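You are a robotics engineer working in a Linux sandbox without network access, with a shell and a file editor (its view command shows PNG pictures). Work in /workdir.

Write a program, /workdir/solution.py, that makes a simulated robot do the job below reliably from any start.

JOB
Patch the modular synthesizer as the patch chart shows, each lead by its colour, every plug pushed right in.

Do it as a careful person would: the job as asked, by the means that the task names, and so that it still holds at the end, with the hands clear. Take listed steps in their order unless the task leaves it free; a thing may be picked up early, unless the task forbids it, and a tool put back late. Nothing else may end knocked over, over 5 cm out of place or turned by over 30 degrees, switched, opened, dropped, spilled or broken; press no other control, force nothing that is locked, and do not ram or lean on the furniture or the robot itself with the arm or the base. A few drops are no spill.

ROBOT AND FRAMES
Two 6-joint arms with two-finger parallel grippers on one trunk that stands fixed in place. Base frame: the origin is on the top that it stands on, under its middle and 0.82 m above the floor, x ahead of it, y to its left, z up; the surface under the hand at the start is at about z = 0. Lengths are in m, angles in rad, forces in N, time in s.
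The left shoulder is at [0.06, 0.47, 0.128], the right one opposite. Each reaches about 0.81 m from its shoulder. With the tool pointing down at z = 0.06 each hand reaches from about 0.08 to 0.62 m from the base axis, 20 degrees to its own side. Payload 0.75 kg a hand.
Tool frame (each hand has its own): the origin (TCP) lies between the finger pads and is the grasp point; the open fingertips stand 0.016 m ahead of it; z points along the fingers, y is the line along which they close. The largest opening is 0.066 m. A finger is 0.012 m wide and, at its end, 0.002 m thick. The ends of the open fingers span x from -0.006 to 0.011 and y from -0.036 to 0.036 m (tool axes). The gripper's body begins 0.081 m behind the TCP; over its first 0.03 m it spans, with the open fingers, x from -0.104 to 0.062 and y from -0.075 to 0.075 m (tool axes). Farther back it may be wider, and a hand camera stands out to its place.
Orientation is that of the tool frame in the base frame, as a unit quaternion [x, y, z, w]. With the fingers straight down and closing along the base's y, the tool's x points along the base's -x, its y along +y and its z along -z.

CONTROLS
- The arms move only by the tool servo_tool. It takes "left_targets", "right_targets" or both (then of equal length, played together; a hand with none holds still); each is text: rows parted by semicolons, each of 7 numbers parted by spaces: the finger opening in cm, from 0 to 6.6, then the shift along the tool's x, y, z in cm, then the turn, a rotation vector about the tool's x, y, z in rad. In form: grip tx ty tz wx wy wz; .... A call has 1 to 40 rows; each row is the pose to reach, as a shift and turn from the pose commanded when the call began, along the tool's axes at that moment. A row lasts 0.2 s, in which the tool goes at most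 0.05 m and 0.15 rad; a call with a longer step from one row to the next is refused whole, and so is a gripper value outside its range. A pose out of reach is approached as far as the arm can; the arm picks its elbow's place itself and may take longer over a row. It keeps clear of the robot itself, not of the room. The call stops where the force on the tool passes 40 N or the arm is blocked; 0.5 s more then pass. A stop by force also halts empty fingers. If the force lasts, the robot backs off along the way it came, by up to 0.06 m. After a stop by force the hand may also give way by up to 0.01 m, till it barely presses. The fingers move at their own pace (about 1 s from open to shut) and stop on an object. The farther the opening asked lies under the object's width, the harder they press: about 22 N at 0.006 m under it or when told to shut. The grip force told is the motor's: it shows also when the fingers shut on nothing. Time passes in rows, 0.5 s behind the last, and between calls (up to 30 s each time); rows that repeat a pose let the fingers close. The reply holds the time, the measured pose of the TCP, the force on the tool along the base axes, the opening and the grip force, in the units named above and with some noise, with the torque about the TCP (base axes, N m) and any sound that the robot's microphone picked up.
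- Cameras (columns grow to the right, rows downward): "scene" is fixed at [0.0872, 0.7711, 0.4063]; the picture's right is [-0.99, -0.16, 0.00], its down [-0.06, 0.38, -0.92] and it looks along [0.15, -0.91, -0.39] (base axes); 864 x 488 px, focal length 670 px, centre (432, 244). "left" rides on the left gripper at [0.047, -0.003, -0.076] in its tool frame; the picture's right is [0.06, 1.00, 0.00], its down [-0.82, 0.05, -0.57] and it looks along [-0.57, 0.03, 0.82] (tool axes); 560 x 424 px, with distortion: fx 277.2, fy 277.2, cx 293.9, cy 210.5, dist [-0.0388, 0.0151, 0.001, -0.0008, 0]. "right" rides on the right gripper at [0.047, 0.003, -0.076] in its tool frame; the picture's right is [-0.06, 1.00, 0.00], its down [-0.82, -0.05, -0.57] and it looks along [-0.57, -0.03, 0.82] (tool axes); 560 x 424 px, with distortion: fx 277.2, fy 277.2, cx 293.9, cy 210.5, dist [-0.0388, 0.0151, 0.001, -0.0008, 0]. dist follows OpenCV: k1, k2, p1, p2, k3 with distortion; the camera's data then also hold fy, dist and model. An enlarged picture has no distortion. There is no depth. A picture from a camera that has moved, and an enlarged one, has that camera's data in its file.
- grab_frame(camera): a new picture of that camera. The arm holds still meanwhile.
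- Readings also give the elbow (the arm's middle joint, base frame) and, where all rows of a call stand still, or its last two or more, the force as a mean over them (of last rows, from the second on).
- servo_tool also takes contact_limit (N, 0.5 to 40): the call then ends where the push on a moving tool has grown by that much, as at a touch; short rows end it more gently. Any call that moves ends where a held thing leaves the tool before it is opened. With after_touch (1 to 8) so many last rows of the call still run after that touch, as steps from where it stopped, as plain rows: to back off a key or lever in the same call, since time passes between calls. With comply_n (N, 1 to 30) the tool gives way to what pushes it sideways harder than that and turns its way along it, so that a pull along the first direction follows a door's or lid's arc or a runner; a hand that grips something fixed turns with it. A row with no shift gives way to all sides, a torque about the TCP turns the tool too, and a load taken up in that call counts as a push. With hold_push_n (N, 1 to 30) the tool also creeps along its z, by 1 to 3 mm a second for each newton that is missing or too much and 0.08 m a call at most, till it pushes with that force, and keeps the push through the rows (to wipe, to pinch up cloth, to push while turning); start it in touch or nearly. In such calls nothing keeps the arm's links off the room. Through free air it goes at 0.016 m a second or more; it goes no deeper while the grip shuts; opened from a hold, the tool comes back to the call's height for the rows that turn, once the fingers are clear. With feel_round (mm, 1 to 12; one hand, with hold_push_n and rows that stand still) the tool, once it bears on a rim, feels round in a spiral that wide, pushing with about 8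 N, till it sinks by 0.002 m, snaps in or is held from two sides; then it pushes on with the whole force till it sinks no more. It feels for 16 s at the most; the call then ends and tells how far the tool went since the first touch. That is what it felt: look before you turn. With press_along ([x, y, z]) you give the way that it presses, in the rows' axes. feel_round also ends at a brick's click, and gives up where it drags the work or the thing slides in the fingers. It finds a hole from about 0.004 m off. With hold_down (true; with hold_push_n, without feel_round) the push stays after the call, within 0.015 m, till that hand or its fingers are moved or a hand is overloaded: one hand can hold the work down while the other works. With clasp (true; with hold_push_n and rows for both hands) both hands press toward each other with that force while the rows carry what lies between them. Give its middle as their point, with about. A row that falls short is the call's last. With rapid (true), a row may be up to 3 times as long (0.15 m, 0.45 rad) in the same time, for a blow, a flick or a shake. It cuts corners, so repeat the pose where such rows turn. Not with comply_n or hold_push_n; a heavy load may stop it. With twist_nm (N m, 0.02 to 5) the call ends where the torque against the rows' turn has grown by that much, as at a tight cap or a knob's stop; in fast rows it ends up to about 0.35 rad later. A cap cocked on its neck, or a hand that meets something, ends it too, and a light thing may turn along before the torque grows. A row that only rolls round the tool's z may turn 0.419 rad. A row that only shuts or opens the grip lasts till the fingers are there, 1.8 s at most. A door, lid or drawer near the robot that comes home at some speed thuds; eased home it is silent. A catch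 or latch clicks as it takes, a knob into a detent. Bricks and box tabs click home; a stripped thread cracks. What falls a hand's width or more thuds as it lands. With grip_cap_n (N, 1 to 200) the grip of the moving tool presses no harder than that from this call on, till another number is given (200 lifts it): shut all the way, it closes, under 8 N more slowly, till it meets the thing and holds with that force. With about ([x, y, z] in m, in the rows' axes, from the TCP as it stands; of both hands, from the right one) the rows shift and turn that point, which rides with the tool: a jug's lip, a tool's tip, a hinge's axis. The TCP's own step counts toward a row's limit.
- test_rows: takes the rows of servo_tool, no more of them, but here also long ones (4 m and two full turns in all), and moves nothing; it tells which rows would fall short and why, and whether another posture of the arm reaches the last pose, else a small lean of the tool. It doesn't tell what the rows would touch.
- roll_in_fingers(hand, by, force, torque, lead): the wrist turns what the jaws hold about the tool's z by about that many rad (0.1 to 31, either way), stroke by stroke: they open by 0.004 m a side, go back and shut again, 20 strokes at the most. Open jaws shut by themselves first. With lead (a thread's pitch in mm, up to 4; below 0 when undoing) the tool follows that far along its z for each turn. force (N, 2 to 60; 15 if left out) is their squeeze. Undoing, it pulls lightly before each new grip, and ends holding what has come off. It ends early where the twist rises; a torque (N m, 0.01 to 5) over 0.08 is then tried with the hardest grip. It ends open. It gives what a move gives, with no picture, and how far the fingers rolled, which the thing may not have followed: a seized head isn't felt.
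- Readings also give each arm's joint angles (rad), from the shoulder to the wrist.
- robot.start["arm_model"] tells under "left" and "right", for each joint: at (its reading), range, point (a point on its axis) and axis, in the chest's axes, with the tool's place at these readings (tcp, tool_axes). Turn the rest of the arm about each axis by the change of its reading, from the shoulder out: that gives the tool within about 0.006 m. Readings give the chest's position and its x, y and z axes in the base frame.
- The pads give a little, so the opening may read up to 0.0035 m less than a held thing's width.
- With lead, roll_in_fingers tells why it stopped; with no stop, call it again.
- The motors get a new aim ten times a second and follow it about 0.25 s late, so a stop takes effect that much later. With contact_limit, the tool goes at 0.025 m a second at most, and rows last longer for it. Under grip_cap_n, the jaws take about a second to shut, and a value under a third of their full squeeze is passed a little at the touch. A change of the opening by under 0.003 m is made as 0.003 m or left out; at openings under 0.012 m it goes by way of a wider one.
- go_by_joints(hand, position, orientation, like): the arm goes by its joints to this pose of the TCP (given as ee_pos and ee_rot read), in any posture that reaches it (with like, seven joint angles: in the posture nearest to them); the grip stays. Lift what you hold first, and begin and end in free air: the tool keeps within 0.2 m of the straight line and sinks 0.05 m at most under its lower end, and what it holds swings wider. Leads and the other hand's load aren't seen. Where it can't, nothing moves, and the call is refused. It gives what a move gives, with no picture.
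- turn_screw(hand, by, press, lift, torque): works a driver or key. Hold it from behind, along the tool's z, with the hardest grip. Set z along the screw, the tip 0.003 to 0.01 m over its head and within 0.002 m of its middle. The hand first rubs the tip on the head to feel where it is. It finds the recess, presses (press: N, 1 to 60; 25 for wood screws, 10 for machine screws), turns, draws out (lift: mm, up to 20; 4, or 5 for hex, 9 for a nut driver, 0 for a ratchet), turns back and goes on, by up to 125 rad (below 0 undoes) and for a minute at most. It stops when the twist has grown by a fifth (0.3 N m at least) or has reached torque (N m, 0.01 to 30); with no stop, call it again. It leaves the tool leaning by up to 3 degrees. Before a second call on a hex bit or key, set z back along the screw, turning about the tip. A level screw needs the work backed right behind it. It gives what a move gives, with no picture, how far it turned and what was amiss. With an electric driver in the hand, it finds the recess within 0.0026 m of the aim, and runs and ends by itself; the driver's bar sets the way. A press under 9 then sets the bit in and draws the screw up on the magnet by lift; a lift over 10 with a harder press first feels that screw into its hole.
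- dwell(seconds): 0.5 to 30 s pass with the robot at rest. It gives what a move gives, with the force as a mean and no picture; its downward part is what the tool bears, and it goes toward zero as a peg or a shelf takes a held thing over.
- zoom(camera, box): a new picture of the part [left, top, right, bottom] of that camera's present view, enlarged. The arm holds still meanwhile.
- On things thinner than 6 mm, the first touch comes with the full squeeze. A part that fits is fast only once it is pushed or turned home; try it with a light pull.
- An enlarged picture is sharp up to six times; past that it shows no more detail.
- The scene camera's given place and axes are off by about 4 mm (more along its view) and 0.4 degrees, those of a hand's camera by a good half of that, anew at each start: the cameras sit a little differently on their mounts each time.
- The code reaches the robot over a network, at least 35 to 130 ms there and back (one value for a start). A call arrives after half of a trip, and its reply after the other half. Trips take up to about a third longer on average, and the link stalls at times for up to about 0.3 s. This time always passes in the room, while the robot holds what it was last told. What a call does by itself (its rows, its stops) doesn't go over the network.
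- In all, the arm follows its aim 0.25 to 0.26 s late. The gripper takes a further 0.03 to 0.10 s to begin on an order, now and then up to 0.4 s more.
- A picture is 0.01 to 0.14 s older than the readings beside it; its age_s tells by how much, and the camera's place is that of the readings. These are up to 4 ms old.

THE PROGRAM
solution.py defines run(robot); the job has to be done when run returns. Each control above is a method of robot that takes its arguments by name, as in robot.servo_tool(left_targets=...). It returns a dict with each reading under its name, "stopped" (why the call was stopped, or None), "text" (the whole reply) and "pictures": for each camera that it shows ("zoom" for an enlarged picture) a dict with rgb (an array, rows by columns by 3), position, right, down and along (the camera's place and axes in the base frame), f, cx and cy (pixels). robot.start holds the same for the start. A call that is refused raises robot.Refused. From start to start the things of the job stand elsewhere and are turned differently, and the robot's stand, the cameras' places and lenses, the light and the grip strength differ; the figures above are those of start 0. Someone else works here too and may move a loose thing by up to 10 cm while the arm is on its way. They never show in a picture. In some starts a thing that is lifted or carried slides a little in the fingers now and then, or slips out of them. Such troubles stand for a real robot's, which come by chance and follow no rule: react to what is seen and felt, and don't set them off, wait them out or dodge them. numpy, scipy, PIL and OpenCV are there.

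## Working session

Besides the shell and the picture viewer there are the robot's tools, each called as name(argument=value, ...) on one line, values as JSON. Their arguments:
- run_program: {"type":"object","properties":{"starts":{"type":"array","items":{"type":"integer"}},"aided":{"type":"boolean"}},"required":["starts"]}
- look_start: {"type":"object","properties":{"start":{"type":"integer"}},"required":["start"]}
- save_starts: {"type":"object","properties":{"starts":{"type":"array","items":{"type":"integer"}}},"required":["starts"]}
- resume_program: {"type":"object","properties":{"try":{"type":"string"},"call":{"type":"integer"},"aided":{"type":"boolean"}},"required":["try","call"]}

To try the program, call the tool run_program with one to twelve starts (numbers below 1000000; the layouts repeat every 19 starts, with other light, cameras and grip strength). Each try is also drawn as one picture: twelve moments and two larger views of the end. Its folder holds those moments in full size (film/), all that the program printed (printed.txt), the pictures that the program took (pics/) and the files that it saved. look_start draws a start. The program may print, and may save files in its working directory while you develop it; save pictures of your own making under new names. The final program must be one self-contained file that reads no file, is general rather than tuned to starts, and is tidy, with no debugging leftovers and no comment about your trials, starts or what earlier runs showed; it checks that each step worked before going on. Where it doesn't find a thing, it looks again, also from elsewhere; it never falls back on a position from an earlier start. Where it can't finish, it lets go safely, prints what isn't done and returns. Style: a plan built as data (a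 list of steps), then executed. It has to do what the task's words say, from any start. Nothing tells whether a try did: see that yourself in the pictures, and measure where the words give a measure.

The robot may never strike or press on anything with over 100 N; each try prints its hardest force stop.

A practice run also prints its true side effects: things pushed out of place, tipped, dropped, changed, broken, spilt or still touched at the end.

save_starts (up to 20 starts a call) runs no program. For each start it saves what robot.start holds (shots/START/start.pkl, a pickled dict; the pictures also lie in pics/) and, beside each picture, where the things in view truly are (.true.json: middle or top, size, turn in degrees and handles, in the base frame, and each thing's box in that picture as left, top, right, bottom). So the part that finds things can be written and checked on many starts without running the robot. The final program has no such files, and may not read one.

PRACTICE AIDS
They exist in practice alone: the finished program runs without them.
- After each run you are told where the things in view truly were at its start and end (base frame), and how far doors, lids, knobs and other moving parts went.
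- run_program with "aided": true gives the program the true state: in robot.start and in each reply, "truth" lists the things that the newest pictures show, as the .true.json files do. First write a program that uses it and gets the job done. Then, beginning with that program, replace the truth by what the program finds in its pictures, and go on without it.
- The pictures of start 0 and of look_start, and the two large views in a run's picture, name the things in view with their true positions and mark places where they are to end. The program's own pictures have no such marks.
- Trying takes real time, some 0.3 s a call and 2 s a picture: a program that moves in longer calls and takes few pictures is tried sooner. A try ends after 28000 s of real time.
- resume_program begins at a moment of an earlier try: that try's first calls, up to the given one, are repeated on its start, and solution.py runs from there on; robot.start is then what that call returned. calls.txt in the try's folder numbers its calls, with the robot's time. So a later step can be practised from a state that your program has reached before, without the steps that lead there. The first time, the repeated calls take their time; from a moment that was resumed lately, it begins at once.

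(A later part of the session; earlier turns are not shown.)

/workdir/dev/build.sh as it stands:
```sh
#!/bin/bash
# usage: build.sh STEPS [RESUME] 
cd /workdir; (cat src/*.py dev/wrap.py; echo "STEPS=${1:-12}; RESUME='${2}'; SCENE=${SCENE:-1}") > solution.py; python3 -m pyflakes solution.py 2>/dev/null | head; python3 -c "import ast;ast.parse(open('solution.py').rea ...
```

View /workdir/tmp/m.png

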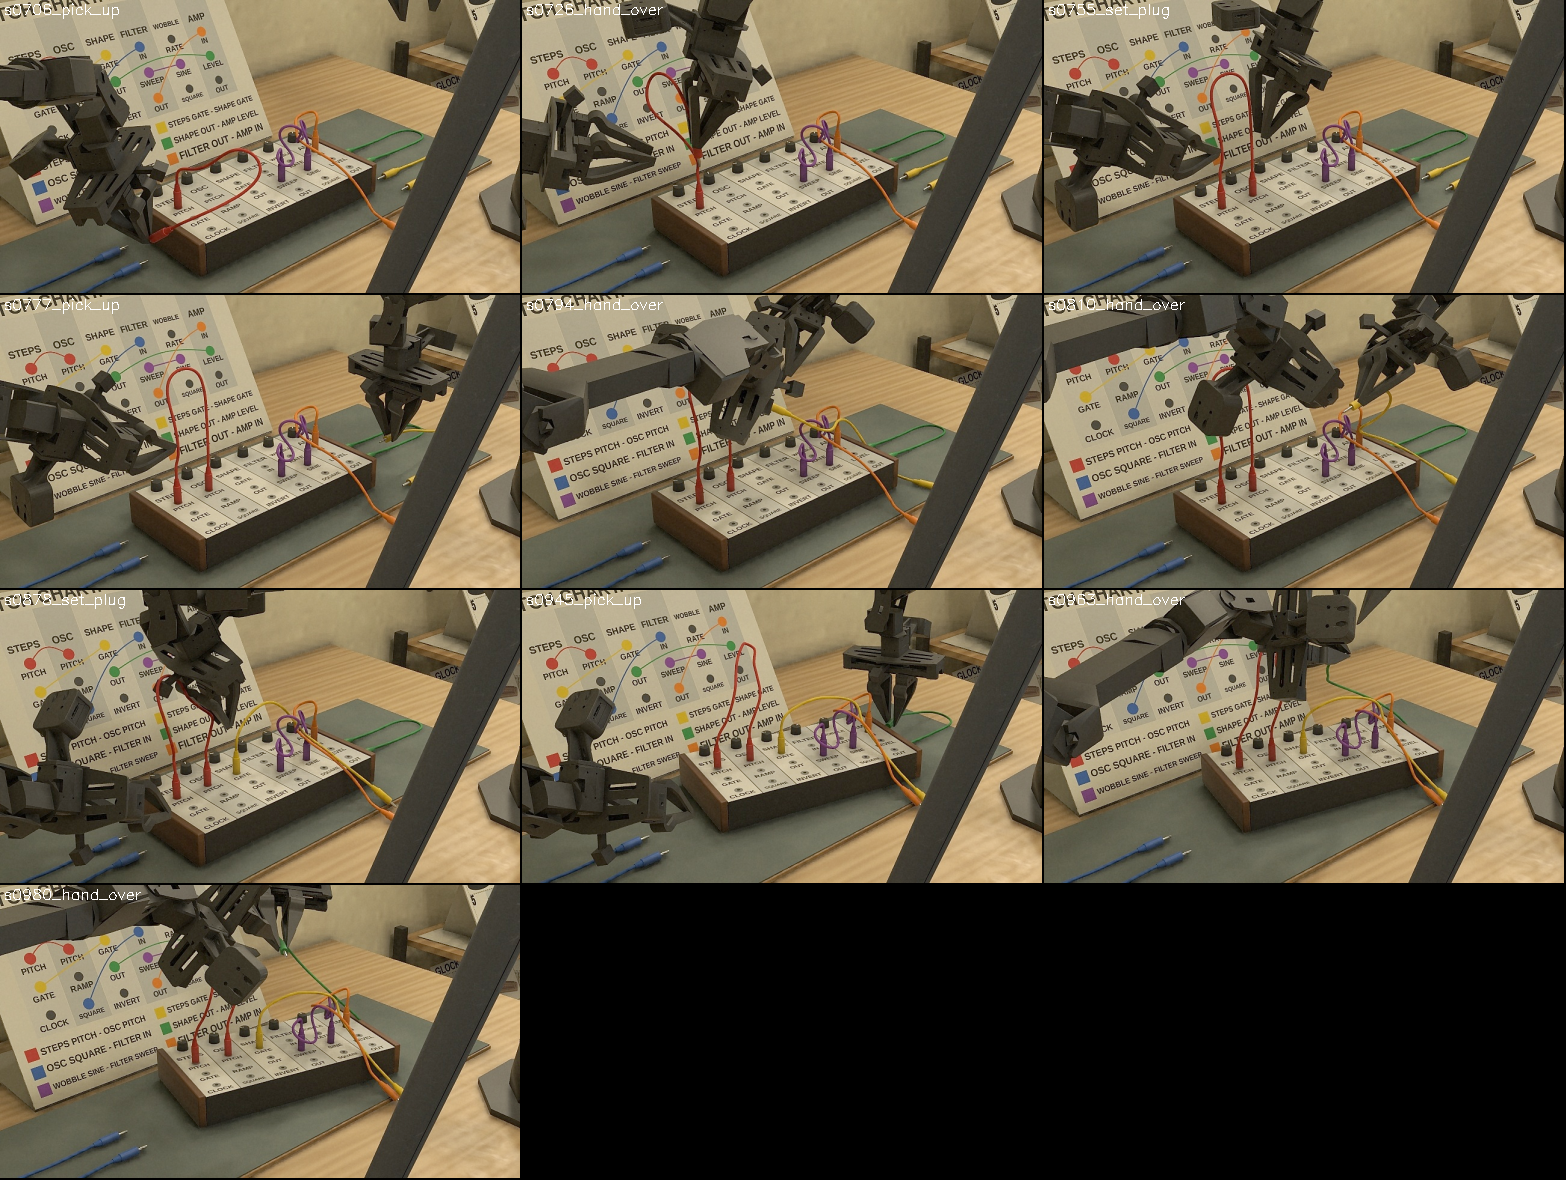

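```bash
cd /workdir; wc -l src/*.py dev/*.py dev/build.sh; cat src/a_base.py
```

```text
   421 src/a_base.py
   276 src/b_panel.py
    60 src/c_solids.py
   175 src/d_plug.py
    62 src/e_chart.py
   306 src/f_room.py
   523 src/g_job.py
    21 dev/an1.py
   107 dev/an2.py
    17 dev/an3.py
    38 dev/an4.py
    26 dev/an5.py
    24 dev/calib.py
    20 dev/e1.py
    17 dev/e10.py
    45 dev/e11.py
    11 dev/e12.py
    25 dev/e2.py
    31 dev/e20.py
    19 dev/e3.py
    23 dev/e4.py
    29 dev/e5.py
    30 dev/e6.py
    25 dev/e7.py
    32 dev/e8.py
    47 dev/e9.py
     7 dev/ed.py
    25 dev/kin.py
    43 dev/lib.py
    43 dev/lib0.py
    20 dev/lib1.py
    45 dev/mech.py
    15 dev/mont.py
    21 dev/pre.py
     7 dev/showfit.py
    12 dev/sv.py
    12 dev/t1.py
   100 dev/wrap.py
     3 dev/build.sh
  2763 total
"""Patch a modular synthesizer as its patch chart shows.

The panel's jacks serve as the target on which both arms and their cameras are calibrated.
Each plug is picked up where it lies and passed between the hands until one holds it upright.
That hand sets it over its jack and pushes it home while the other hand's camera watches.
"""
import collections
import copy
import functools
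import itertools

import cv2
import numpy as np
from scipy import ndimage
from scipy.spatial import ConvexHull
from scipy.spatial.transform import Rotation

HANDS = ("left", "right")
X, Y, UP = np.eye(3)

# The synthesizer, in its own frame: origin in the middle of the panel, x towards the knobs.
PANEL_Z = 0.054
MAT_Z = 0.008
HALF_CASE = np.array([0.075, 0.154])
JACKS = {(c, r): np.array([0.0145 - 0.034 * r, 0.12 - 0.048 * c, 0.0])
         for c in range(6) for r in range(3)}
GRID = np.array(list(JACKS.values()))
KNOBS = np.array([[0.061, 0.12 - 0.048 * c, 0.006] for c in range(6)])
RING_RADIUS = 0.0056


class Trouble(Exception):
    """A step did not work out."""


def say(*words):
    print(*words, flush=True)


# ---------------------------------------------------------------- geometry
# Most of these work on single vectors and rotations as well as on stacks of them.

def unit(v):
    v = np.asarray(v, float)
    return v / (np.linalg.norm(v, axis=-1, keepdims=True) + 1e-12)


def norm(v):
    return np.linalg.norm(v, axis=-1)


def dot(u, v):
    return np.sum(u * v, axis=-1)


def apply(rot, v):
    return (rot @ np.asarray(v)[..., None])[..., 0]


def undo(rot):
    return np.swapaxes(rot, -1, -2)


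def turn(vector):
    return cv2.Rodrigues(np.asarray(vector, float))[0]


def turn_of(matrix):
    return Rotation.from_matrix(matrix).as_rotvec()


def spin(axis, angle):
    x, y, z = axis
    cross, angle = np.array([[0, -z, y], [z, 0, -x], [-y, x, 0]]), np.asarray(angle)[..., None, None]
    return np.eye(3) + np.sin(angle) * cross + (1 - np.cos(angle)) * (cross @ cross)


def wrap(angle):
    return (angle + np.pi) % (2 * np.pi) - np.pi


def angle_about(axis, u, v):
    return np.arctan2(np.cross(u, v) @ axis, dot(u, v) - (u @ axis) * (v @ axis))


def tool_axes(heading, pitch=0.0, roll=0.0):
    """Fingers down with the tool's x along `heading`, then pitched about y and rolled about x."""
    return spin(UP, heading) @ np.diag([1.0, -1.0, -1.0]) @ spin(Y, pitch) @ spin(X, roll)


def beyond(value, limit):
    return np.maximum(value - limit, 0.0)


def gauss_newton(residuals, x, steps, rounds):
    """Least squares with a numerical Jacobian; returns the solution and its information matrix."""
    x = np.array(x, float)
    for _ in range(rounds):
        e = residuals(x)
        jac = np.array([(residuals(x + d) - e) / h for d, h in zip(np.diag(steps), steps)]).T
        info = jac.T @ jac
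        x -= np.linalg.solve(info, jac.T @ e)
    return x, info


class View:
    """A picture with the place and the axes (right, down, along) of its camera."""

    def __init__(self, picture, place=None, axes=None):
        told = np.array([picture[k] for k in ("right", "down", "along")], float).T
        self.told_place = np.array(picture["position"], float)
        self.told_axes = Rotation.from_matrix(told).as_matrix()
        self.place = self.told_place if place is None else place
        self.axes = self.told_axes if axes is None else axes
        self.rgb = np.asarray(picture["rgb"])
        self.size = np.array(self.rgb.shape[1::-1])
        self.focal = np.array([picture["f"], picture.get("fy", picture["f"])], float)
        self.centre = np.array([picture["cx"], picture["cy"]], float) - 0.5
        self.dist = np.array(picture.get("dist", np.zeros(5)), float)

    def project(self, points, place=None, axes=None):
        d = (points - (self.place if place is None else place)) @ (self.axes if axes is None else axes)
        x, y = np.moveaxis(d[..., :2] / np.maximum(d[..., 2:], 1e-4), -1, 0)
        k1, k2, p1, p2, k3 = self.dist
        r = np.minimum(x * x + y * y, 3.0)
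        g = 1 + r * (k1 + r * (k2 + r * k3))
        bent = [x * g + 2 * p1 * x * y + p2 * (r + 2 * np.minimum(x * x, 3.0)),
                y * g + 2 * p2 * x * y + p1 * (r + 2 * np.minimum(y * y, 3.0))]
        return np.stack(bent, -1) * self.focal + self.centre

    def rays(self, pixels):
        flat = ((np.asarray(pixels, float) - self.centre) / self.focal).reshape(-1, 1, 2)
        flat = cv2.undistortPoints(flat, np.eye(3), self.dist)[:, 0]
        return unit(np.c_[flat, np.ones(len(flat))] @ self.axes.T)

    def on_level(self, pixels, z):
        rays = self.rays(pixels)
        return self.place + rays * ((z - self.place[2]) / np.minimum(rays[:, 2:], -1e-3))

    def shows(self, pixels, margin=0):
        return np.all((pixels >= margin) & (pixels <= self.size - 1 - margin), axis=-1)

    def sample(self, image, points):
        """The image's values where an (m, n, 3) array of points falls; zero outside."""
        pixels = np.clip(self.project(points), -1e4, 1e4).astype(np.float32)
        return cv2.remap(image, pixels[..., 0], pixels[..., 1], cv2.INTER_LINEAR)

    def grey(self):
        return self.rgb.astype(np.float32).mean(2)


def level_map(centre, axes, half, step):
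    """Points of a level raster about `centre`; rows run along the first axis."""
    a, b = (np.arange(-round(h / step), round(h / step) + 1) * step for h in half)
    return centre + a[:, None, None] * axes[:, 0] + b[None, :, None] * axes[:, 1]


# ---------------------------------------------------------------- the arms

class Chain:
    """One arm's kinematics, and the errors between its readings and the truth.

    The errors are six joint offsets, the shift and tilt of the arm's foot, and the shift and
    turn of the camera on its mount.
    """
    SPREAD = np.array([0.05] * 6 + [0.005] * 3 + [0.01] * 2 + [0.002] * 3 + [0.003] * 3)
    WAIST_AT_TRUNK = 1.335

    def __init__(self, start, hand):
        model = start["arm_model"][hand]
        chest, origin = np.array(start["chest axes"], float).T, np.array(start["chest position"])
        moving = [i for i, axis in enumerate(model["axis"]) if norm(axis) > 0.5]
        self.moving = moving
        self.at = np.array(model["at"])[moving]
        self.low, self.high = np.array(model["range"])[moving].T
        self.points = np.array(model["point"])[moving] @ chest.T + origin
        self.axes = unit(np.array(model["axis"])[moving] @ chest.T)
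        self.tcp = chest @ model["tcp"] + origin
        self.tool = Rotation.from_matrix(chest @ np.array(model["tool_axes"]).T).as_matrix()
        self.shoulder = self.points[1]
        self.errors = np.zeros(len(self.SPREAD))

    def links(self, q):
        """The TCP, the tool's axes and the joints' places as the readings would give them."""
        rot, shift, joints = np.eye(3), np.zeros(np.shape(q)[:-1] + (3,)), []
        for axis, point, angle in zip(self.axes, self.points, (q - self.at).T):
            joints.append(rot @ point + shift)
            rot = rot @ spin(axis, angle)
            shift = joints[-1] - rot @ point
        return rot @ self.tcp + shift, rot @ self.tool, joints

    def read_pose(self, q):
        return self.links(q)[:2]

    def read_joints(self, p, rot):
        """The joint angles (elbow up, wrist bent forward) for a pose; NaN if out of reach."""
        a, (_, shoulder, elbow, _, wrist, _) = self.axes, self.points
        change = rot @ self.tool.T
        goal = p + change @ (wrist - self.tcp) - shoulder
        upper, fore = elbow - shoulder, wrist - elbow
        bend = (dot(goal, goal) - upper @ upper - fore @ fore) / (2 * norm(upper) * norm(fore))
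        now = angle_about(a[2], upper, fore)
        t2 = np.sign(now) * np.arccos(np.where(np.abs(bend) <= 1, bend, np.nan)) - now
        t0 = angle_about(a[0], wrist - shoulder, goal)
        t1 = angle_about(a[1], upper + spin(a[2], t2) @ fore, apply(spin(a[0], -t0), goal))
        rest = undo(spin(a[0], t0) @ spin(a[1], t1) @ spin(a[2], t2)) @ change
        last = rest @ a[5]
        t4 = np.arccos(np.clip(last @ a[3], -1, 1)) - self.at[4]
        t3 = angle_about(a[3], spin(a[4], t4) @ a[5], last)
        rest = undo(spin(a[3], t3) @ spin(a[4], t4)) @ rest
        t5 = angle_about(a[5], a[4], rest @ a[4])
        return wrap(self.at + np.stack([t0, t1, t2, t3, t4, t5], -1))

    def true_pose(self, q, errors=None):
        e = self.errors if errors is None else errors
        p, rot = self.read_pose(q + e[:6])
        tilt = turn([e[9], e[10], 0.0])
        return self.shoulder + (p - self.shoulder) @ tilt.T + e[6:9], tilt @ rot

    def true_joints(self, p, rot):
        """The readings at which the tool truly has this pose; NaN if out of reach."""
        e = self.errors
        tilt = turn([e[9], e[10], 0.0])
        return wrap(self.read_joints(self.shoulder + (p - e[6:9] - self.shoulder) @ tilt, tilt.T @ rot) - e[:6])

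    def true_camera(self, q, place, axes, errors=None):
        """Where a hand camera truly is whose place and axes are told so at the readings q."""
        e = self.errors if errors is None else errors
        (p0, r0), (p, rot) = self.read_pose(q), self.true_pose(q, e)
        return p + rot @ (r0.T @ (place - p0) + e[11:14]), rot @ turn(e[14:17]) @ r0.T @ axes

    def jacobian(self, q, point):
        """How a point of the tool frame moves with each joint."""
        p, rot = self.true_pose(q + 1e-5 * np.eye(7, 6))
        places = p + rot @ point
        return (places[:6] - places[6]).T / 1e-5

    def forearm(self, q):
        """Points along the forearm and the wrist."""
        p, _, joints = self.links(q)
        elbow, wrist = joints[2], joints[4]
        return np.stack([elbow + s * (wrist - elbow) for s in (0.2, 0.4, 0.6, 0.8, 1)] + [0.8 * wrist + 0.2 * p], -2)

    def room(self, q):
        """How far the arm is from its stops, a stretched elbow, a straight wrist and the trunk."""
        limits = [(q - self.low).min(-1), (self.high - q).min(-1), q[..., 2] - 0.2, q[..., 4] - 0.2,
                  4 * (self.WAIST_AT_TRUNK - q[..., 0])]
        return np.nan_to_num(np.min(limits, 0), nan=-1.0)


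class Hand:
    """Moves one arm in true coordinates.

    Friction makes every joint stop short of its command.  The command therefore leads the goal
    by a sag and half a dead band for each joint, which are learnt from move to move.
    """
    HALF_BAND = np.array([0.002, 0.019, 0.007, 0.004, 0.005, 0.003])

    def __init__(self, link, name):
        self.link, self.name = link, name
        self.chain = Chain(link.state, name)
        self.grip = min(link.state[name + "_width"], 0.066)
        self.command = self.read_pose()
        self.lead = np.c_[np.zeros(6), self.HALF_BAND]
        self.doubt = np.array([np.diag([h, h / 3]) ** 2 for h in self.HALF_BAND])
        self.way = np.zeros(6)
        self.white, self.other, self.hold, self.parked = np.ones(3), None, None, None
        self.lens = View(link.state["pictures"][name])
        p, rot = self.read_pose()
        self.mount = rot.T @ (self.lens.told_place - p), rot.T @ self.lens.told_axes

    def read(self, what):
        return self.link.state[f"{self.name}_{what}"]

    def read_pose(self):
        return np.array(self.read("ee_pos")), Rotation.from_quat(self.read("ee_rot")).as_matrix()

    def joints(self):
        told = np.array(self.read("joint angles"))[self.chain.moving]
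        fine = self.chain.read_joints(*self.read_pose())
        return fine if np.abs(fine - told).max() < 0.02 else told

    def pose(self):
        return self.chain.true_pose(self.joints())

    def opening(self):
        return round(self.read("width"), 3)

    def grips_plug(self):
        """Whether the fingers are shut on something as thick as a plug's pin or barrel."""
        return self.grip == 0.0 and 0.0008 < self.read("width") < 0.0115

    def camera_at(self, p, rot):
        e = self.chain.errors
        return p + rot @ (self.mount[0] + e[11:14]), rot @ turn(e[14:17]) @ self.mount[1]

    def servo(self, poses):
        """Send poses, given like the readings, as the rows of one call."""
        p0, r0 = self.command
        rows = [np.r_[100 * self.grip, 100 * r0.T @ (p - p0), turn_of(r0.T @ rot)] for p, rot in poses]
        text = "; ".join(" ".join(f"{x:.5f}" for x in row) for row in rows)
        reply = self.link.call("servo_tool", **{self.name + "_targets": text})
        self.command = poses[-1]
        stopped = reply["stopped"] or ("out of reach" if "out of reach" in reply["text"] else None)
        if stopped:
            self.take_up_command()
            raise Trouble(f"the {self.name} hand was stopped: {stopped}")

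    def take_up_command(self):
        """Give the present pose as an absolute command, so that the command is known again."""
        self.command, self.way = self.read_pose(), np.zeros(6)
        p, rot = self.chain.read_pose(self.joints() + self.lead[:, 0])
        try:
            self.link.call("go_by_joints", hand=self.name, position=list(p), like=self.read("joint angles"),
                           orientation=list(Rotation.from_matrix(rot).as_quat()))
            self.command = p, rot
        except Trouble:
            self.doubt[:, 0, 0] += (2 * self.HALF_BAND) ** 2

        self.grip = opening
        self.servo([self.command] * 2)

    def follow(self, path, pace=0.03):
        """Follow a path of joint readings."""
        before = self.joints()
        poses, q = [self.command], before
        for goal in path:
            self.way = np.where(np.abs(goal - q) > 0.0007, np.sign(goal - q), self.way)
            q = np.where(np.abs(goal - q) > 0.0007, goal, q)
            aim = goal + self.lead[:, 0] + self.lead[:, 1] * self.way
            (p0, r0), (p, rot) = poses[-1], self.chain.read_pose(aim)
            swing = turn_of(r0.T @ rot)
            count = int(max(norm(p - p0) / pace, norm(swing) / 0.14)) + 1
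            poses += [(p0 + (p - p0) * i / count, r0 @ turn(swing * i / count)) for i in range(1, count + 1)]
        poses = poses[1:] + poses[-1:]
        for i in range(0, len(poses), 21):
            self.servo(poses[i:i + 21])
        self.learn(path[-1] - self.joints(), np.abs(path[-1] - before).max())

    def rest(self):
        """Put the command in the middle of the dead bands, so that the arm doesn't creep."""
        self.way = np.zeros(6)
        self.servo([self.chain.read_pose(self.joints() + self.lead[:, 0])])

    def sink(self, depth, point):
        """Lower a point of the tool by the shoulder alone.  The other joints rest, lest they slip."""
        q = self.joints()
        rate = -1 / self.chain.jacobian(q, point)[2, 1]
        self.way = np.eye(6)[1] * np.sign(rate)
        steps = [0.0] + [self.lead[1, 1] + abs(rate) * depth * share for share in (0.0, 0.3, 0.6, 1.0, 1.0)]
        self.servo([self.chain.read_pose(q + self.lead[:, 0] + self.way * step) for step in steps])

    def learn(self, short, travel):
        for j, h in enumerate(self.HALF_BAND):
            self.doubt[j] += np.diag([0.0007 ** 2 + min(travel, 1.0) * (h / 2) ** 2, min(travel, 1.0) * (h / 6) ** 2])
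            seen = np.array([1.0, self.way[j]])
            gain = self.doubt[j] @ seen / (seen @ self.doubt[j] @ seen + 0.0015 ** 2)
            self.lead[j] += gain * np.clip(short[j], -3 * h - 0.01, 3 * h + 0.01)
            self.lead[j, 1] = np.clip(self.lead[j, 1], 0.3 * h, 1.6 * h)
            self.doubt[j] -= np.outer(gain, seen @ self.doubt[j])

    def move(self, p, rot, pace=0.03):
        """Go a short way in a straight line."""
        p0, r0 = self.pose()
        swing = turn_of(r0.T @ rot)
        shares = np.linspace(0, 1, int(max(norm(p - p0) / (0.9 * pace), norm(swing) / 0.11)) + 2)[1:]
        path = self.chain.true_joints(p0 + shares[:, None] * (p - p0), r0 @ spin(unit(swing), shares * norm(swing)))
        if self.chain.room(path).min() < min(0.0, self.chain.room(self.joints())) - 0.02:
            raise Trouble(f"the {self.name} hand can't reach {np.round(p, 3)}")
        self.follow(path, pace)

    def settle(self, p, rot, within, point=np.zeros(3), tries=5):
        """Correct the pose until `point` (tool frame) is that near its goal; returns what is left."""
        for i in range(tries + 1):
            now, axes = self.pose()
            miss = now + axes @ point - p - rot @ point
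            if i == tries or np.all(np.abs(miss) <= within):
                return miss
            self.move(p, rot)

    def look(self, point=None, width=None):
        """A picture of the hand's camera: whole, or enlarged to `width` metres about `point`."""
        if point is None:
            view = View(self.link.call("grab_frame", camera=self.name)["pictures"][self.name])
        else:
            place, axes = self.camera_at(*self.pose())
            size = self.lens.size
            half = np.clip(width / norm(point - place) * self.lens.focal[0] / size[0], 0.17, 1.0) * size / 2
            middle = np.clip(self.lens.project(point, place, axes), half, size - half)
            box = [int(round(x)) for x in np.r_[middle - half, middle + half]]
            view = View(self.link.call("zoom", camera=self.name, box=box)["pictures"]["zoom"])
        view.hand, view.joints, view.opening, view.white = self, self.joints(), self.read("width"), self.white
        view.place, view.axes = self.chain.true_camera(view.joints, view.told_place, view.told_axes)
        view.tool_axes = view.axes @ self.camera_at(np.zeros(3), np.eye(3))[1].T
        view.tcp = view.place - self.camera_at(np.zeros(3), view.tool_axes)[0]
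        view.hands = [((view.tcp, view.tool_axes), self.opening()), (self.other.pose(), self.other.opening())]
        return view

    def imagine(self, q, opening, other):
        """The view from a posture, without a picture; `other` is the other hand's posture and opening."""
        view, pose = copy.copy(self.lens), self.chain.true_pose(q)
        view.place, view.axes = self.camera_at(*pose)
        view.hands = [(pose, opening), (self.other.chain.true_pose(other[0]), other[1])]
        return view


class Link:
    """Calls the robot and keeps its latest readings."""

    def __init__(self, robot):
        self.robot, self.state = robot, robot.start

    def call(self, control, **arguments):
        try:
            reply = getattr(self.robot, control)(**arguments)
        except self.robot.Refused as refusal:
            raise Trouble(f"{control} was refused: {refusal}") from refusal
        if "left_ee_pos" in reply:
            self.state = reply
        return reply
```

```bash
cd /workdir; cat src/b_panel.py src/c_solids.py
```

```text
# ---------------------------------------------------------------- the panel

def finger_outlines(view, tcp, axes, opening, place=None, camera_axes=None):
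    """The convex outlines, in pixels, of a hand's two fingers."""
    shape = np.array([[0.008, 0, 0.017], [-0.007, 0, 0.017], [0.008, 0.003, 0.017], [0.021, 0.0, -0.05],
                      [-0.02, 0, -0.06], [0.021, 0.036, -0.036], [0.02, 0.04, -0.06], [-0.02, 0.04, -0.06]])
    return [cv2.convexHull(view.project(tcp + ((shape + [0, opening / 2, 0]) * [1, side, 1]) @ axes.T,
                                        place, camera_axes).astype(np.float32)) for side in (1, -1)]


def behind_fingers(outlines, pixels, margin=0.0):
    return np.array([any(cv2.pointPolygonTest(o, (float(u), float(v)), True) > -margin for o in outlines)
                     for u, v in pixels])


def find_grid(points, is_basis):
    """Number points that form a grid of six columns and three rows: {(column, row): index}.

    `is_basis` tells whether two steps may be those to the next column and the next row.  The
    points found must span the whole grid, so that their numbering is beyond doubt.
    """
    best = {}
    for i, seed in enumerate(points):
        if i in best.values():
            continue
        near = np.argsort(norm(points - seed))[1:9]
        for j, k in itertools.permutations(near, 2):
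            if not is_basis(points[j] - seed, points[k] - seed):
                continue
            found = grow_grid(points, {(0, 0): i, (1, 0): j, (0, 1): k})
            for c0, r0 in itertools.product(range(-5, 1), range(-2, 1)):
                window = {(c - c0, r - r0): n for (c, r), n in found.items() if (c - c0, r - r0) in JACKS}
                rows = np.bincount([r for _, r in window], minlength=3)
                if len(window) > len(best) and rows.min() >= 2 and len({c for c, _ in window}) == 6:
                    best = window
    return best


def grow_grid(points, found):
    while True:
        nodes, places = np.array(list(found), float), points[list(found.values())]
        mapping = None
        if len(found) >= 8 and np.sum(np.unique(nodes[:, 1], return_counts=True)[1] >= 3) >= 2:
            mapping = cv2.findHomography(nodes, places)[0]
        if mapping is None:
            mapping = np.vstack([np.linalg.lstsq(np.c_[nodes, np.ones(len(nodes))], places, rcond=None)[0].T, [0, 0, 1]])
        count = len(found)
        for node in {(c + a, r + b) for c, r in found for a in (-1, 0, 1) for b in (-1, 0, 1)} - set(found):
            here, below = cv2.perspectiveTransform(np.array([[node, (node[0], node[1] + 1)]], float), mapping)[0]
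            n = int(np.argmin(norm(points - here)))
            if norm(points[n] - here) < 0.14 * norm(below - here) and n not in found.values():
                found[node] = n
        if len(found) == count or len(found) > 30:
            return found


def ring_middles(view, raster, step):
    """The points of a level raster at which the picture shows a jack's grey ring."""
    grey = cv2.GaussianBlur(view.sample(view.grey(), raster), (0, 0), 0.0005 / step)

    def shifted(radius, angle):
        shift = np.c_[np.eye(2), radius / step * np.array([np.cos(angle), np.sin(angle)])]
        return cv2.warpAffine(grey, shift, grey.shape[::-1])

    contrasts = []
    for angle in np.arange(16) * np.pi / 8:
        outside = shifted(1.27 * RING_RADIUS, angle)
        contrasts.append((outside - shifted(0.73 * RING_RADIUS, angle)) / (outside + 20))
    score = np.sort(contrasts, 0)[:3].mean(0)
    return raster[(score == ndimage.maximum_filter(score, int(0.012 / step))) & (score > 0.08)]


def measure_ring(view, grey, middle, reach=0.0018):
    """The pixel of the middle of the ring that lies near `middle`; None if no ring is seen there."""
    angles = np.arange(32) * np.pi / 16
    ways = np.c_[np.cos(angles), np.sin(angles), np.zeros(32)]
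    basis = np.c_[ways[:, :2], np.ones(32)]
    for reach in (reach, 0.0016, 0.0014):
        radii = RING_RADIUS + np.linspace(-reach, reach, 37)
        profile = view.sample(grey, middle + radii[None, :, None] * ways[:, None])
        rise = np.maximum(np.gradient(ndimage.gaussian_filter1d(profile, 2, axis=1), axis=1), 0) ** 2
        edge = (rise * radii).sum(1) / (rise.sum(1) + 1e-9)
        ratio = profile[:, -5:].mean(1) / (profile[:, :5].mean(1) + 1)
        plausible = (ratio > 1.1) & (ratio < 2.6)
        if plausible.sum() < 14:
            return None
        fit, weight = np.array([0, 0, RING_RADIUS]), plausible.astype(float)
        for scale in (0.0006, 0.0003, 0.00015, 0.00015):
            fit = np.linalg.lstsq(basis * weight[:, None], edge * weight, rcond=None)[0]
            weight = plausible / (1 + ((edge - basis @ fit) / scale) ** 2)
        middle = middle + [fit[0], fit[1], 0.0]
    if (weight > 0.4).sum() < 16 or abs(fit[2] - RING_RADIUS) > 0.0005:
        return None
    return view.project(middle)


def resect(view, points, pixels, spread):
    """Set a view's camera so that it shows `points` at `pixels`; returns the misses in pixels."""
    place, axes = view.place, view.axes
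    spread, x, weight = np.repeat(spread, 3), np.zeros(6), np.ones(len(points))

    def misses(x):
        return view.project(points, place + x[:3], turn(x[3:]) @ axes) - pixels

    for scale in (3.0, 1.0, 0.4, 0.4):
        x, info = gauss_newton(lambda x: np.r_[(misses(x) * weight[:, None]).ravel() / 0.1, x / spread],
                               x, np.full(6, 1e-6), 2)
        weight = 1 / np.sqrt(1 + (norm(misses(x)) / (scale * view.focal[0] / 280)) ** 2)
    view.place, view.axes = place + x[:3], turn(x[3:]) @ axes
    view.info = info - np.diag(spread ** -2.0)
    return norm(misses(x))


class Panel:
    """Where the synthesizer stands."""

    def __init__(self, x, y, yaw):
        self.stand = np.array([x, y, yaw])
        self.centre, self.axes = np.array([x, y, PANEL_Z]), turn([0, 0, yaw])

    def world(self, local):
        return self.centre + local @ self.axes.T

    def local(self, points):
        return (points - self.centre) @ self.axes

    def jack(self, key):
        return self.world(JACKS[key])

    def rings(self, view, reach=0.0018):
        """The jacks whose rings a view shows about where they should be, with their pixels."""
        grey = view.grey()
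        seen = {key: measure_ring(view, grey, self.jack(key), reach) for key in JACKS
                if view.shows(view.project(self.jack(key)), 3)}
        return {key: pixel for key, pixel in seen.items() if pixel is not None}

    def fix_view(self, view, rings, spread):
        return resect(view, np.array([self.jack(k) for k in rings]), np.array(list(rings.values())), spread)


def panel_through(keys, places):
    """The panel that has these jacks at these places."""
    local = np.array([JACKS[key] for key in keys])
    a, b = local - local.mean(0), places - places.mean(0)
    yaw = np.arctan2(np.cross(a, b)[:, 2].sum(), (a * b).sum())
    return Panel(*(places.mean(0) - spin(UP, yaw) @ local.mean(0))[:2], yaw)


def spot_panel(view):
    """Search a view for the grid of jacks: the panel as this view places it, and the rings' pixels."""
    step = 0.0009
    middle = view.on_level(view.size * [0.5, 0.3], PANEL_Z)[0]
    places = ring_middles(view, level_map(middle, np.eye(3), (0.22, 0.32), step), step)

    def is_basis(a, b):
        return (0.037 < norm(a) < 0.061 and 0.58 < norm(b) / norm(a) < 0.85 and unit(a)[1] < -0.7
                and unit(b)[0] < -0.7 and abs(unit(a) @ unit(b)) < 0.3)

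    found = find_grid(places[:, :2], is_basis) if len(places) >= 9 else {}
    if len(found) < 9:
        return None, {}
    places = places[list(found.values())]
    return panel_through(found, places), dict(zip(found, view.project(places)))


def guess_panel(view, panel):
    """About where a calibrated view shows the white face of the panel, which may have been moved."""
    step = 0.002
    local = level_map(np.zeros(3), np.eye(3), HALF_CASE + 0.01, step)
    pattern = np.where(np.all(np.abs(local[..., :2]) < HALF_CASE - [0, 0.01], axis=-1), 1.0, -2.0)
    shade = (view.rgb / view.white).min(2)
    whiteness = np.clip(5 * (shade / np.percentile(shade, 97) - 0.6), -1, 1).astype(np.float32)
    for outline_ in finger_outlines(view, view.tcp, view.tool_axes, view.opening):
        cv2.fillConvexPoly(whiteness, outline_.astype(np.int32), 0.0)
    guesses = []
    for yaw in panel.stand[2] + np.radians(np.arange(-24, 25, 2)):
        raster = level_map(panel.centre, spin(UP, yaw), HALF_CASE + 0.13, step)
        match = cv2.matchTemplate(view.sample(whiteness, raster), pattern.astype(np.float32), cv2.TM_CCORR)
        _, score, _, (j, i) = cv2.minMaxLoc(match)
        guesses.append((score, Panel(*raster[i + pattern.shape[0] // 2, j + pattern.shape[1] // 2, :2], yaw)))
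    return max(guesses, key=lambda guess: guess[0])[1]


def refine_panel(view, guess):
    """The panel by the rings that a calibrated view shows near a guess; None if there are too few."""
    seen = ring_middles(view, level_map(guess.centre, guess.axes, HALF_CASE + 0.02, 0.0009), 0.0009)
    pairs, best = [(key, place) for key in JACKS for place in seen if norm(place - guess.jack(key)) < 0.011], {}
    for pair in itertools.combinations(pairs, 2):
        trial = panel_through([key for key, _ in pair], np.array([place for _, place in pair]))
        best = max(best, {key: place for key, place in pairs if norm(place - trial.jack(key)) < 0.0015}, key=len)
    rings = panel_through(best, np.array(list(best.values()))).rings(view) if len(best) >= 2 else {}
    return panel_through(rings, view.on_level(list(rings.values()), PANEL_Z)) if len(rings) >= 3 else None


def sharpen(view, panel, rings):
    """Set a view's camera by the rings it shows; tells whether they fit well."""
    for _ in range(2):
        panel.fix_view(view, rings, (0.1, 0.3))
        rings = panel.rings(view)
        if len(rings) < 9:
            return False
    return np.median(panel.fix_view(view, rings, (0.1, 0.3))) < 0.25


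class Calibration:
    """Fits the errors of both arms and the panel's place to all sightings of the panel."""
    NOISE = np.array([0.0003] * 3 + [0.0008] * 3)

    def __init__(self, hands):
        self.hands, self.sightings, self.panel = hands, [], None
        self.whites = {name: [] for name in hands}

    def add(self, view):
        panel, rings = spot_panel(view)
        if panel is None or not sharpen(view, self.panel or panel, rings):
            return False
        self.panel = self.panel or panel
        beside = view.sample(view.rgb.astype(np.float32), self.panel.world(GRID[:, None] + 0.013 * np.array([Y, -Y])))
        self.whites[view.hand.name].append(np.median(beside.reshape(-1, 3), 0))
        view.hand.white = np.median(self.whites[view.hand.name], 0)
        to_panel = np.kron(np.eye(2), self.panel.axes)
        doubt = np.linalg.inv(to_panel.T @ view.info @ to_panel) + np.diag(self.NOISE ** 2)
        self.sightings.append((view, self.panel.local(view.place), self.panel.axes.T @ view.axes,
                               np.linalg.cholesky(np.linalg.inv(doubt)).T))
        self.solve()
        return True

    def misses(self, x, sightings):
        panel, errors = Panel(*x[-3:]), dict(zip(HANDS, np.split(x[:-3], 2)))
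        out = []
        for view, place, axes, weight in sightings:
            p, rot = view.hand.chain.true_camera(view.joints, view.told_place, view.told_axes, errors[view.hand.name])
            out.append(weight @ np.r_[panel.local(p) - place, turn_of(panel.axes.T @ rot @ axes.T)])
        return np.array(out)

    def solve(self):
        x = np.concatenate([self.hands[h].chain.errors for h in HANDS] + [self.panel.stand])
        spread = np.tile(Chain.SPREAD, 2)
        x, _ = gauss_newton(lambda x: np.r_[self.misses(x, self.sightings).ravel(), x[:-3] / spread],
                            x, np.full(len(x), 1e-5), 2)
        for name, errors in zip(HANDS, np.split(x[:-3], 2)):
            self.hands[name].chain.errors = errors
        self.panel = Panel(*x[-3:])
        self.worst = norm(self.misses(x, self.sightings))

    def viewpoints(self, hand, count):
        """Varied poses from which a hand sees the whole grid, each telling the most that is new."""
        rng, n, options = np.random.default_rng(0), 2500, []
        side = np.sign(hand.chain.shoulder[1])
        rot = tool_axes(np.pi + side * rng.uniform(-1.3, 1.9, n), rng.uniform(-0.7, 0.7, n), rng.uniform(-0.6, 0.6, n))
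        aim = self.panel.world(GRID.mean(0) + rng.uniform(-0.03, 0.03, (n, 3)) * [1, 1, 0])
        p = aim - rot @ unit([-0.2, 0, 1]) * rng.uniform(0.19, 0.36, (n, 1)) - rot @ hand.mount[0]
        q = hand.chain.true_joints(p, rot)
        fit = ((hand.chain.room(q) > 0.15) & (np.abs(q[:, 3]) < 1.7) & (p[:, 2] > 0.16) & (p[:, 0] > 0.14)
               & (p[:, 0] < self.panel.centre[0] + 0.07) & (norm(p[:, :2]) > 0.21))
        for i in np.flatnonzero(fit):
            camera = hand.camera_at(p[i], rot[i])
            pixels = hand.lens.project(self.panel.world(GRID), *camera)
            hidden = behind_fingers(finger_outlines(hand.lens, p[i], rot[i], 0.066, *camera), pixels, 8)
            if np.sum(hand.lens.shows(pixels, 15) & ~hidden) >= 17 and len(options) < 80:
                options.append((q[i], self.sensitivity(hand, q[i])))
        info, chosen = np.diag(Chain.SPREAD ** -2.0), []
        while options and len(chosen) < count:
            gains = [np.linalg.slogdet(info + jac.T @ jac)[1] for _, jac in options]
            q, jac = options.pop(int(np.argmax(gains)))
            info += jac.T @ jac
            chosen.append(q)
        return sorted(chosen, key=lambda q: q[5])

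    def sensitivity(self, hand, q):
        p, rot = hand.chain.read_pose(q)
        told = p + rot @ hand.mount[0], rot @ hand.mount[1]
        moved = [hand.chain.true_camera(q, *told, 1e-4 * d) for d in np.eye(len(Chain.SPREAD))]
        return np.array([np.r_[a - told[0], turn_of(b @ told[1].T)] / self.NOISE for a, b in moved]).T / 1e-4


# ---------------------------------------------------------------- keeping clear

def box(x, y, z):
    return np.array(list(itertools.product(x, y, z)))


class Body:
    """A few convex parts, each given by its corners."""

    def __init__(self, parts, fine=0.012):
        planes = [np.unique(ConvexHull(corners).equations.round(7), axis=0) for corners in parts]
        self.planes, self.firsts = np.vstack(planes), np.cumsum([0] + [len(p) for p in planes[:-1]])
        self.points = np.vstack([np.linspace(a, b, int(norm(a - b) / fine) + 2)
                                 for corners, faces in zip(parts, planes)
                                 for a, b in itertools.combinations(corners, 2)
                                 if np.sum(np.abs(np.c_[[a, b], [1, 1]] @ faces.T).max(0) < 1e-6) >= 2])

    def heights(self, points):
        return points @ self.planes[:, :3].T + self.planes[:, 3]

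    def distance(self, points):
        """At least how far each point lies outside."""
        return np.maximum.reduceat(self.heights(points), self.firsts, axis=-1).min(-1)

    def blocks(self, starts, ends):
        """Whether each line from a start to an end passes through a part."""
        a, b = self.heights(starts), self.heights(ends)
        share = a / np.where(a == b, 1e-12, a - b)
        enter = np.maximum.reduceat(np.where(a > 0, np.where(b > 0, 2.0, share), 0.0), self.firsts, axis=-1)
        leave = np.minimum.reduceat(np.where(b > 0, share, 1.0), self.firsts, axis=-1)
        return np.any(enter < leave, axis=-1)

    def gap(self, pose, other, other_pose=(np.zeros(3), np.eye(3))):
        return np.minimum(other.distance(into(other_pose, out_of(pose, self.points))).min(-1),
                          self.distance(into(pose, out_of(other_pose, other.points))).min(-1))


def out_of(pose, points):
    """Points given in the frame of a pose (or of each of a stack of poses), in the base frame."""
    return pose[0][..., None, :] + points @ undo(pose[1])


def into(pose, points):
    return (points - pose[0][..., None, :]) @ pose[1]


def finger_parts(opening, side):
    tip = np.vstack([box((-0.0015, 0.009), (0, 0.002), (0.016,)), box((-0.024, 0.02), (0.005, 0.024), (-0.03,))])
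    root = box((-0.03, 0.031), (0.005, 0.029), (-0.074, -0.03))
    return [(part + [0, opening / 2, 0]) * [1, side, 1] for part in (tip, root)]


@functools.lru_cache(None)
def gripper(opening):
    """A hand in its tool frame: fingers, rail, the two camera housings and the wrist."""
    return Body(finger_parts(opening, 1) + finger_parts(opening, -1) + [
        box((-0.028, 0.024), (-0.076, 0.076), (-0.1, -0.074)), box((0.02, 0.063), (-0.014, 0.014), (-0.096, -0.072)),
        box((-0.118, -0.03), (-0.023, 0.023), (-0.14, -0.094)), box((-0.04, 0.04), (-0.04, 0.04), (-0.23, -0.1))])
```

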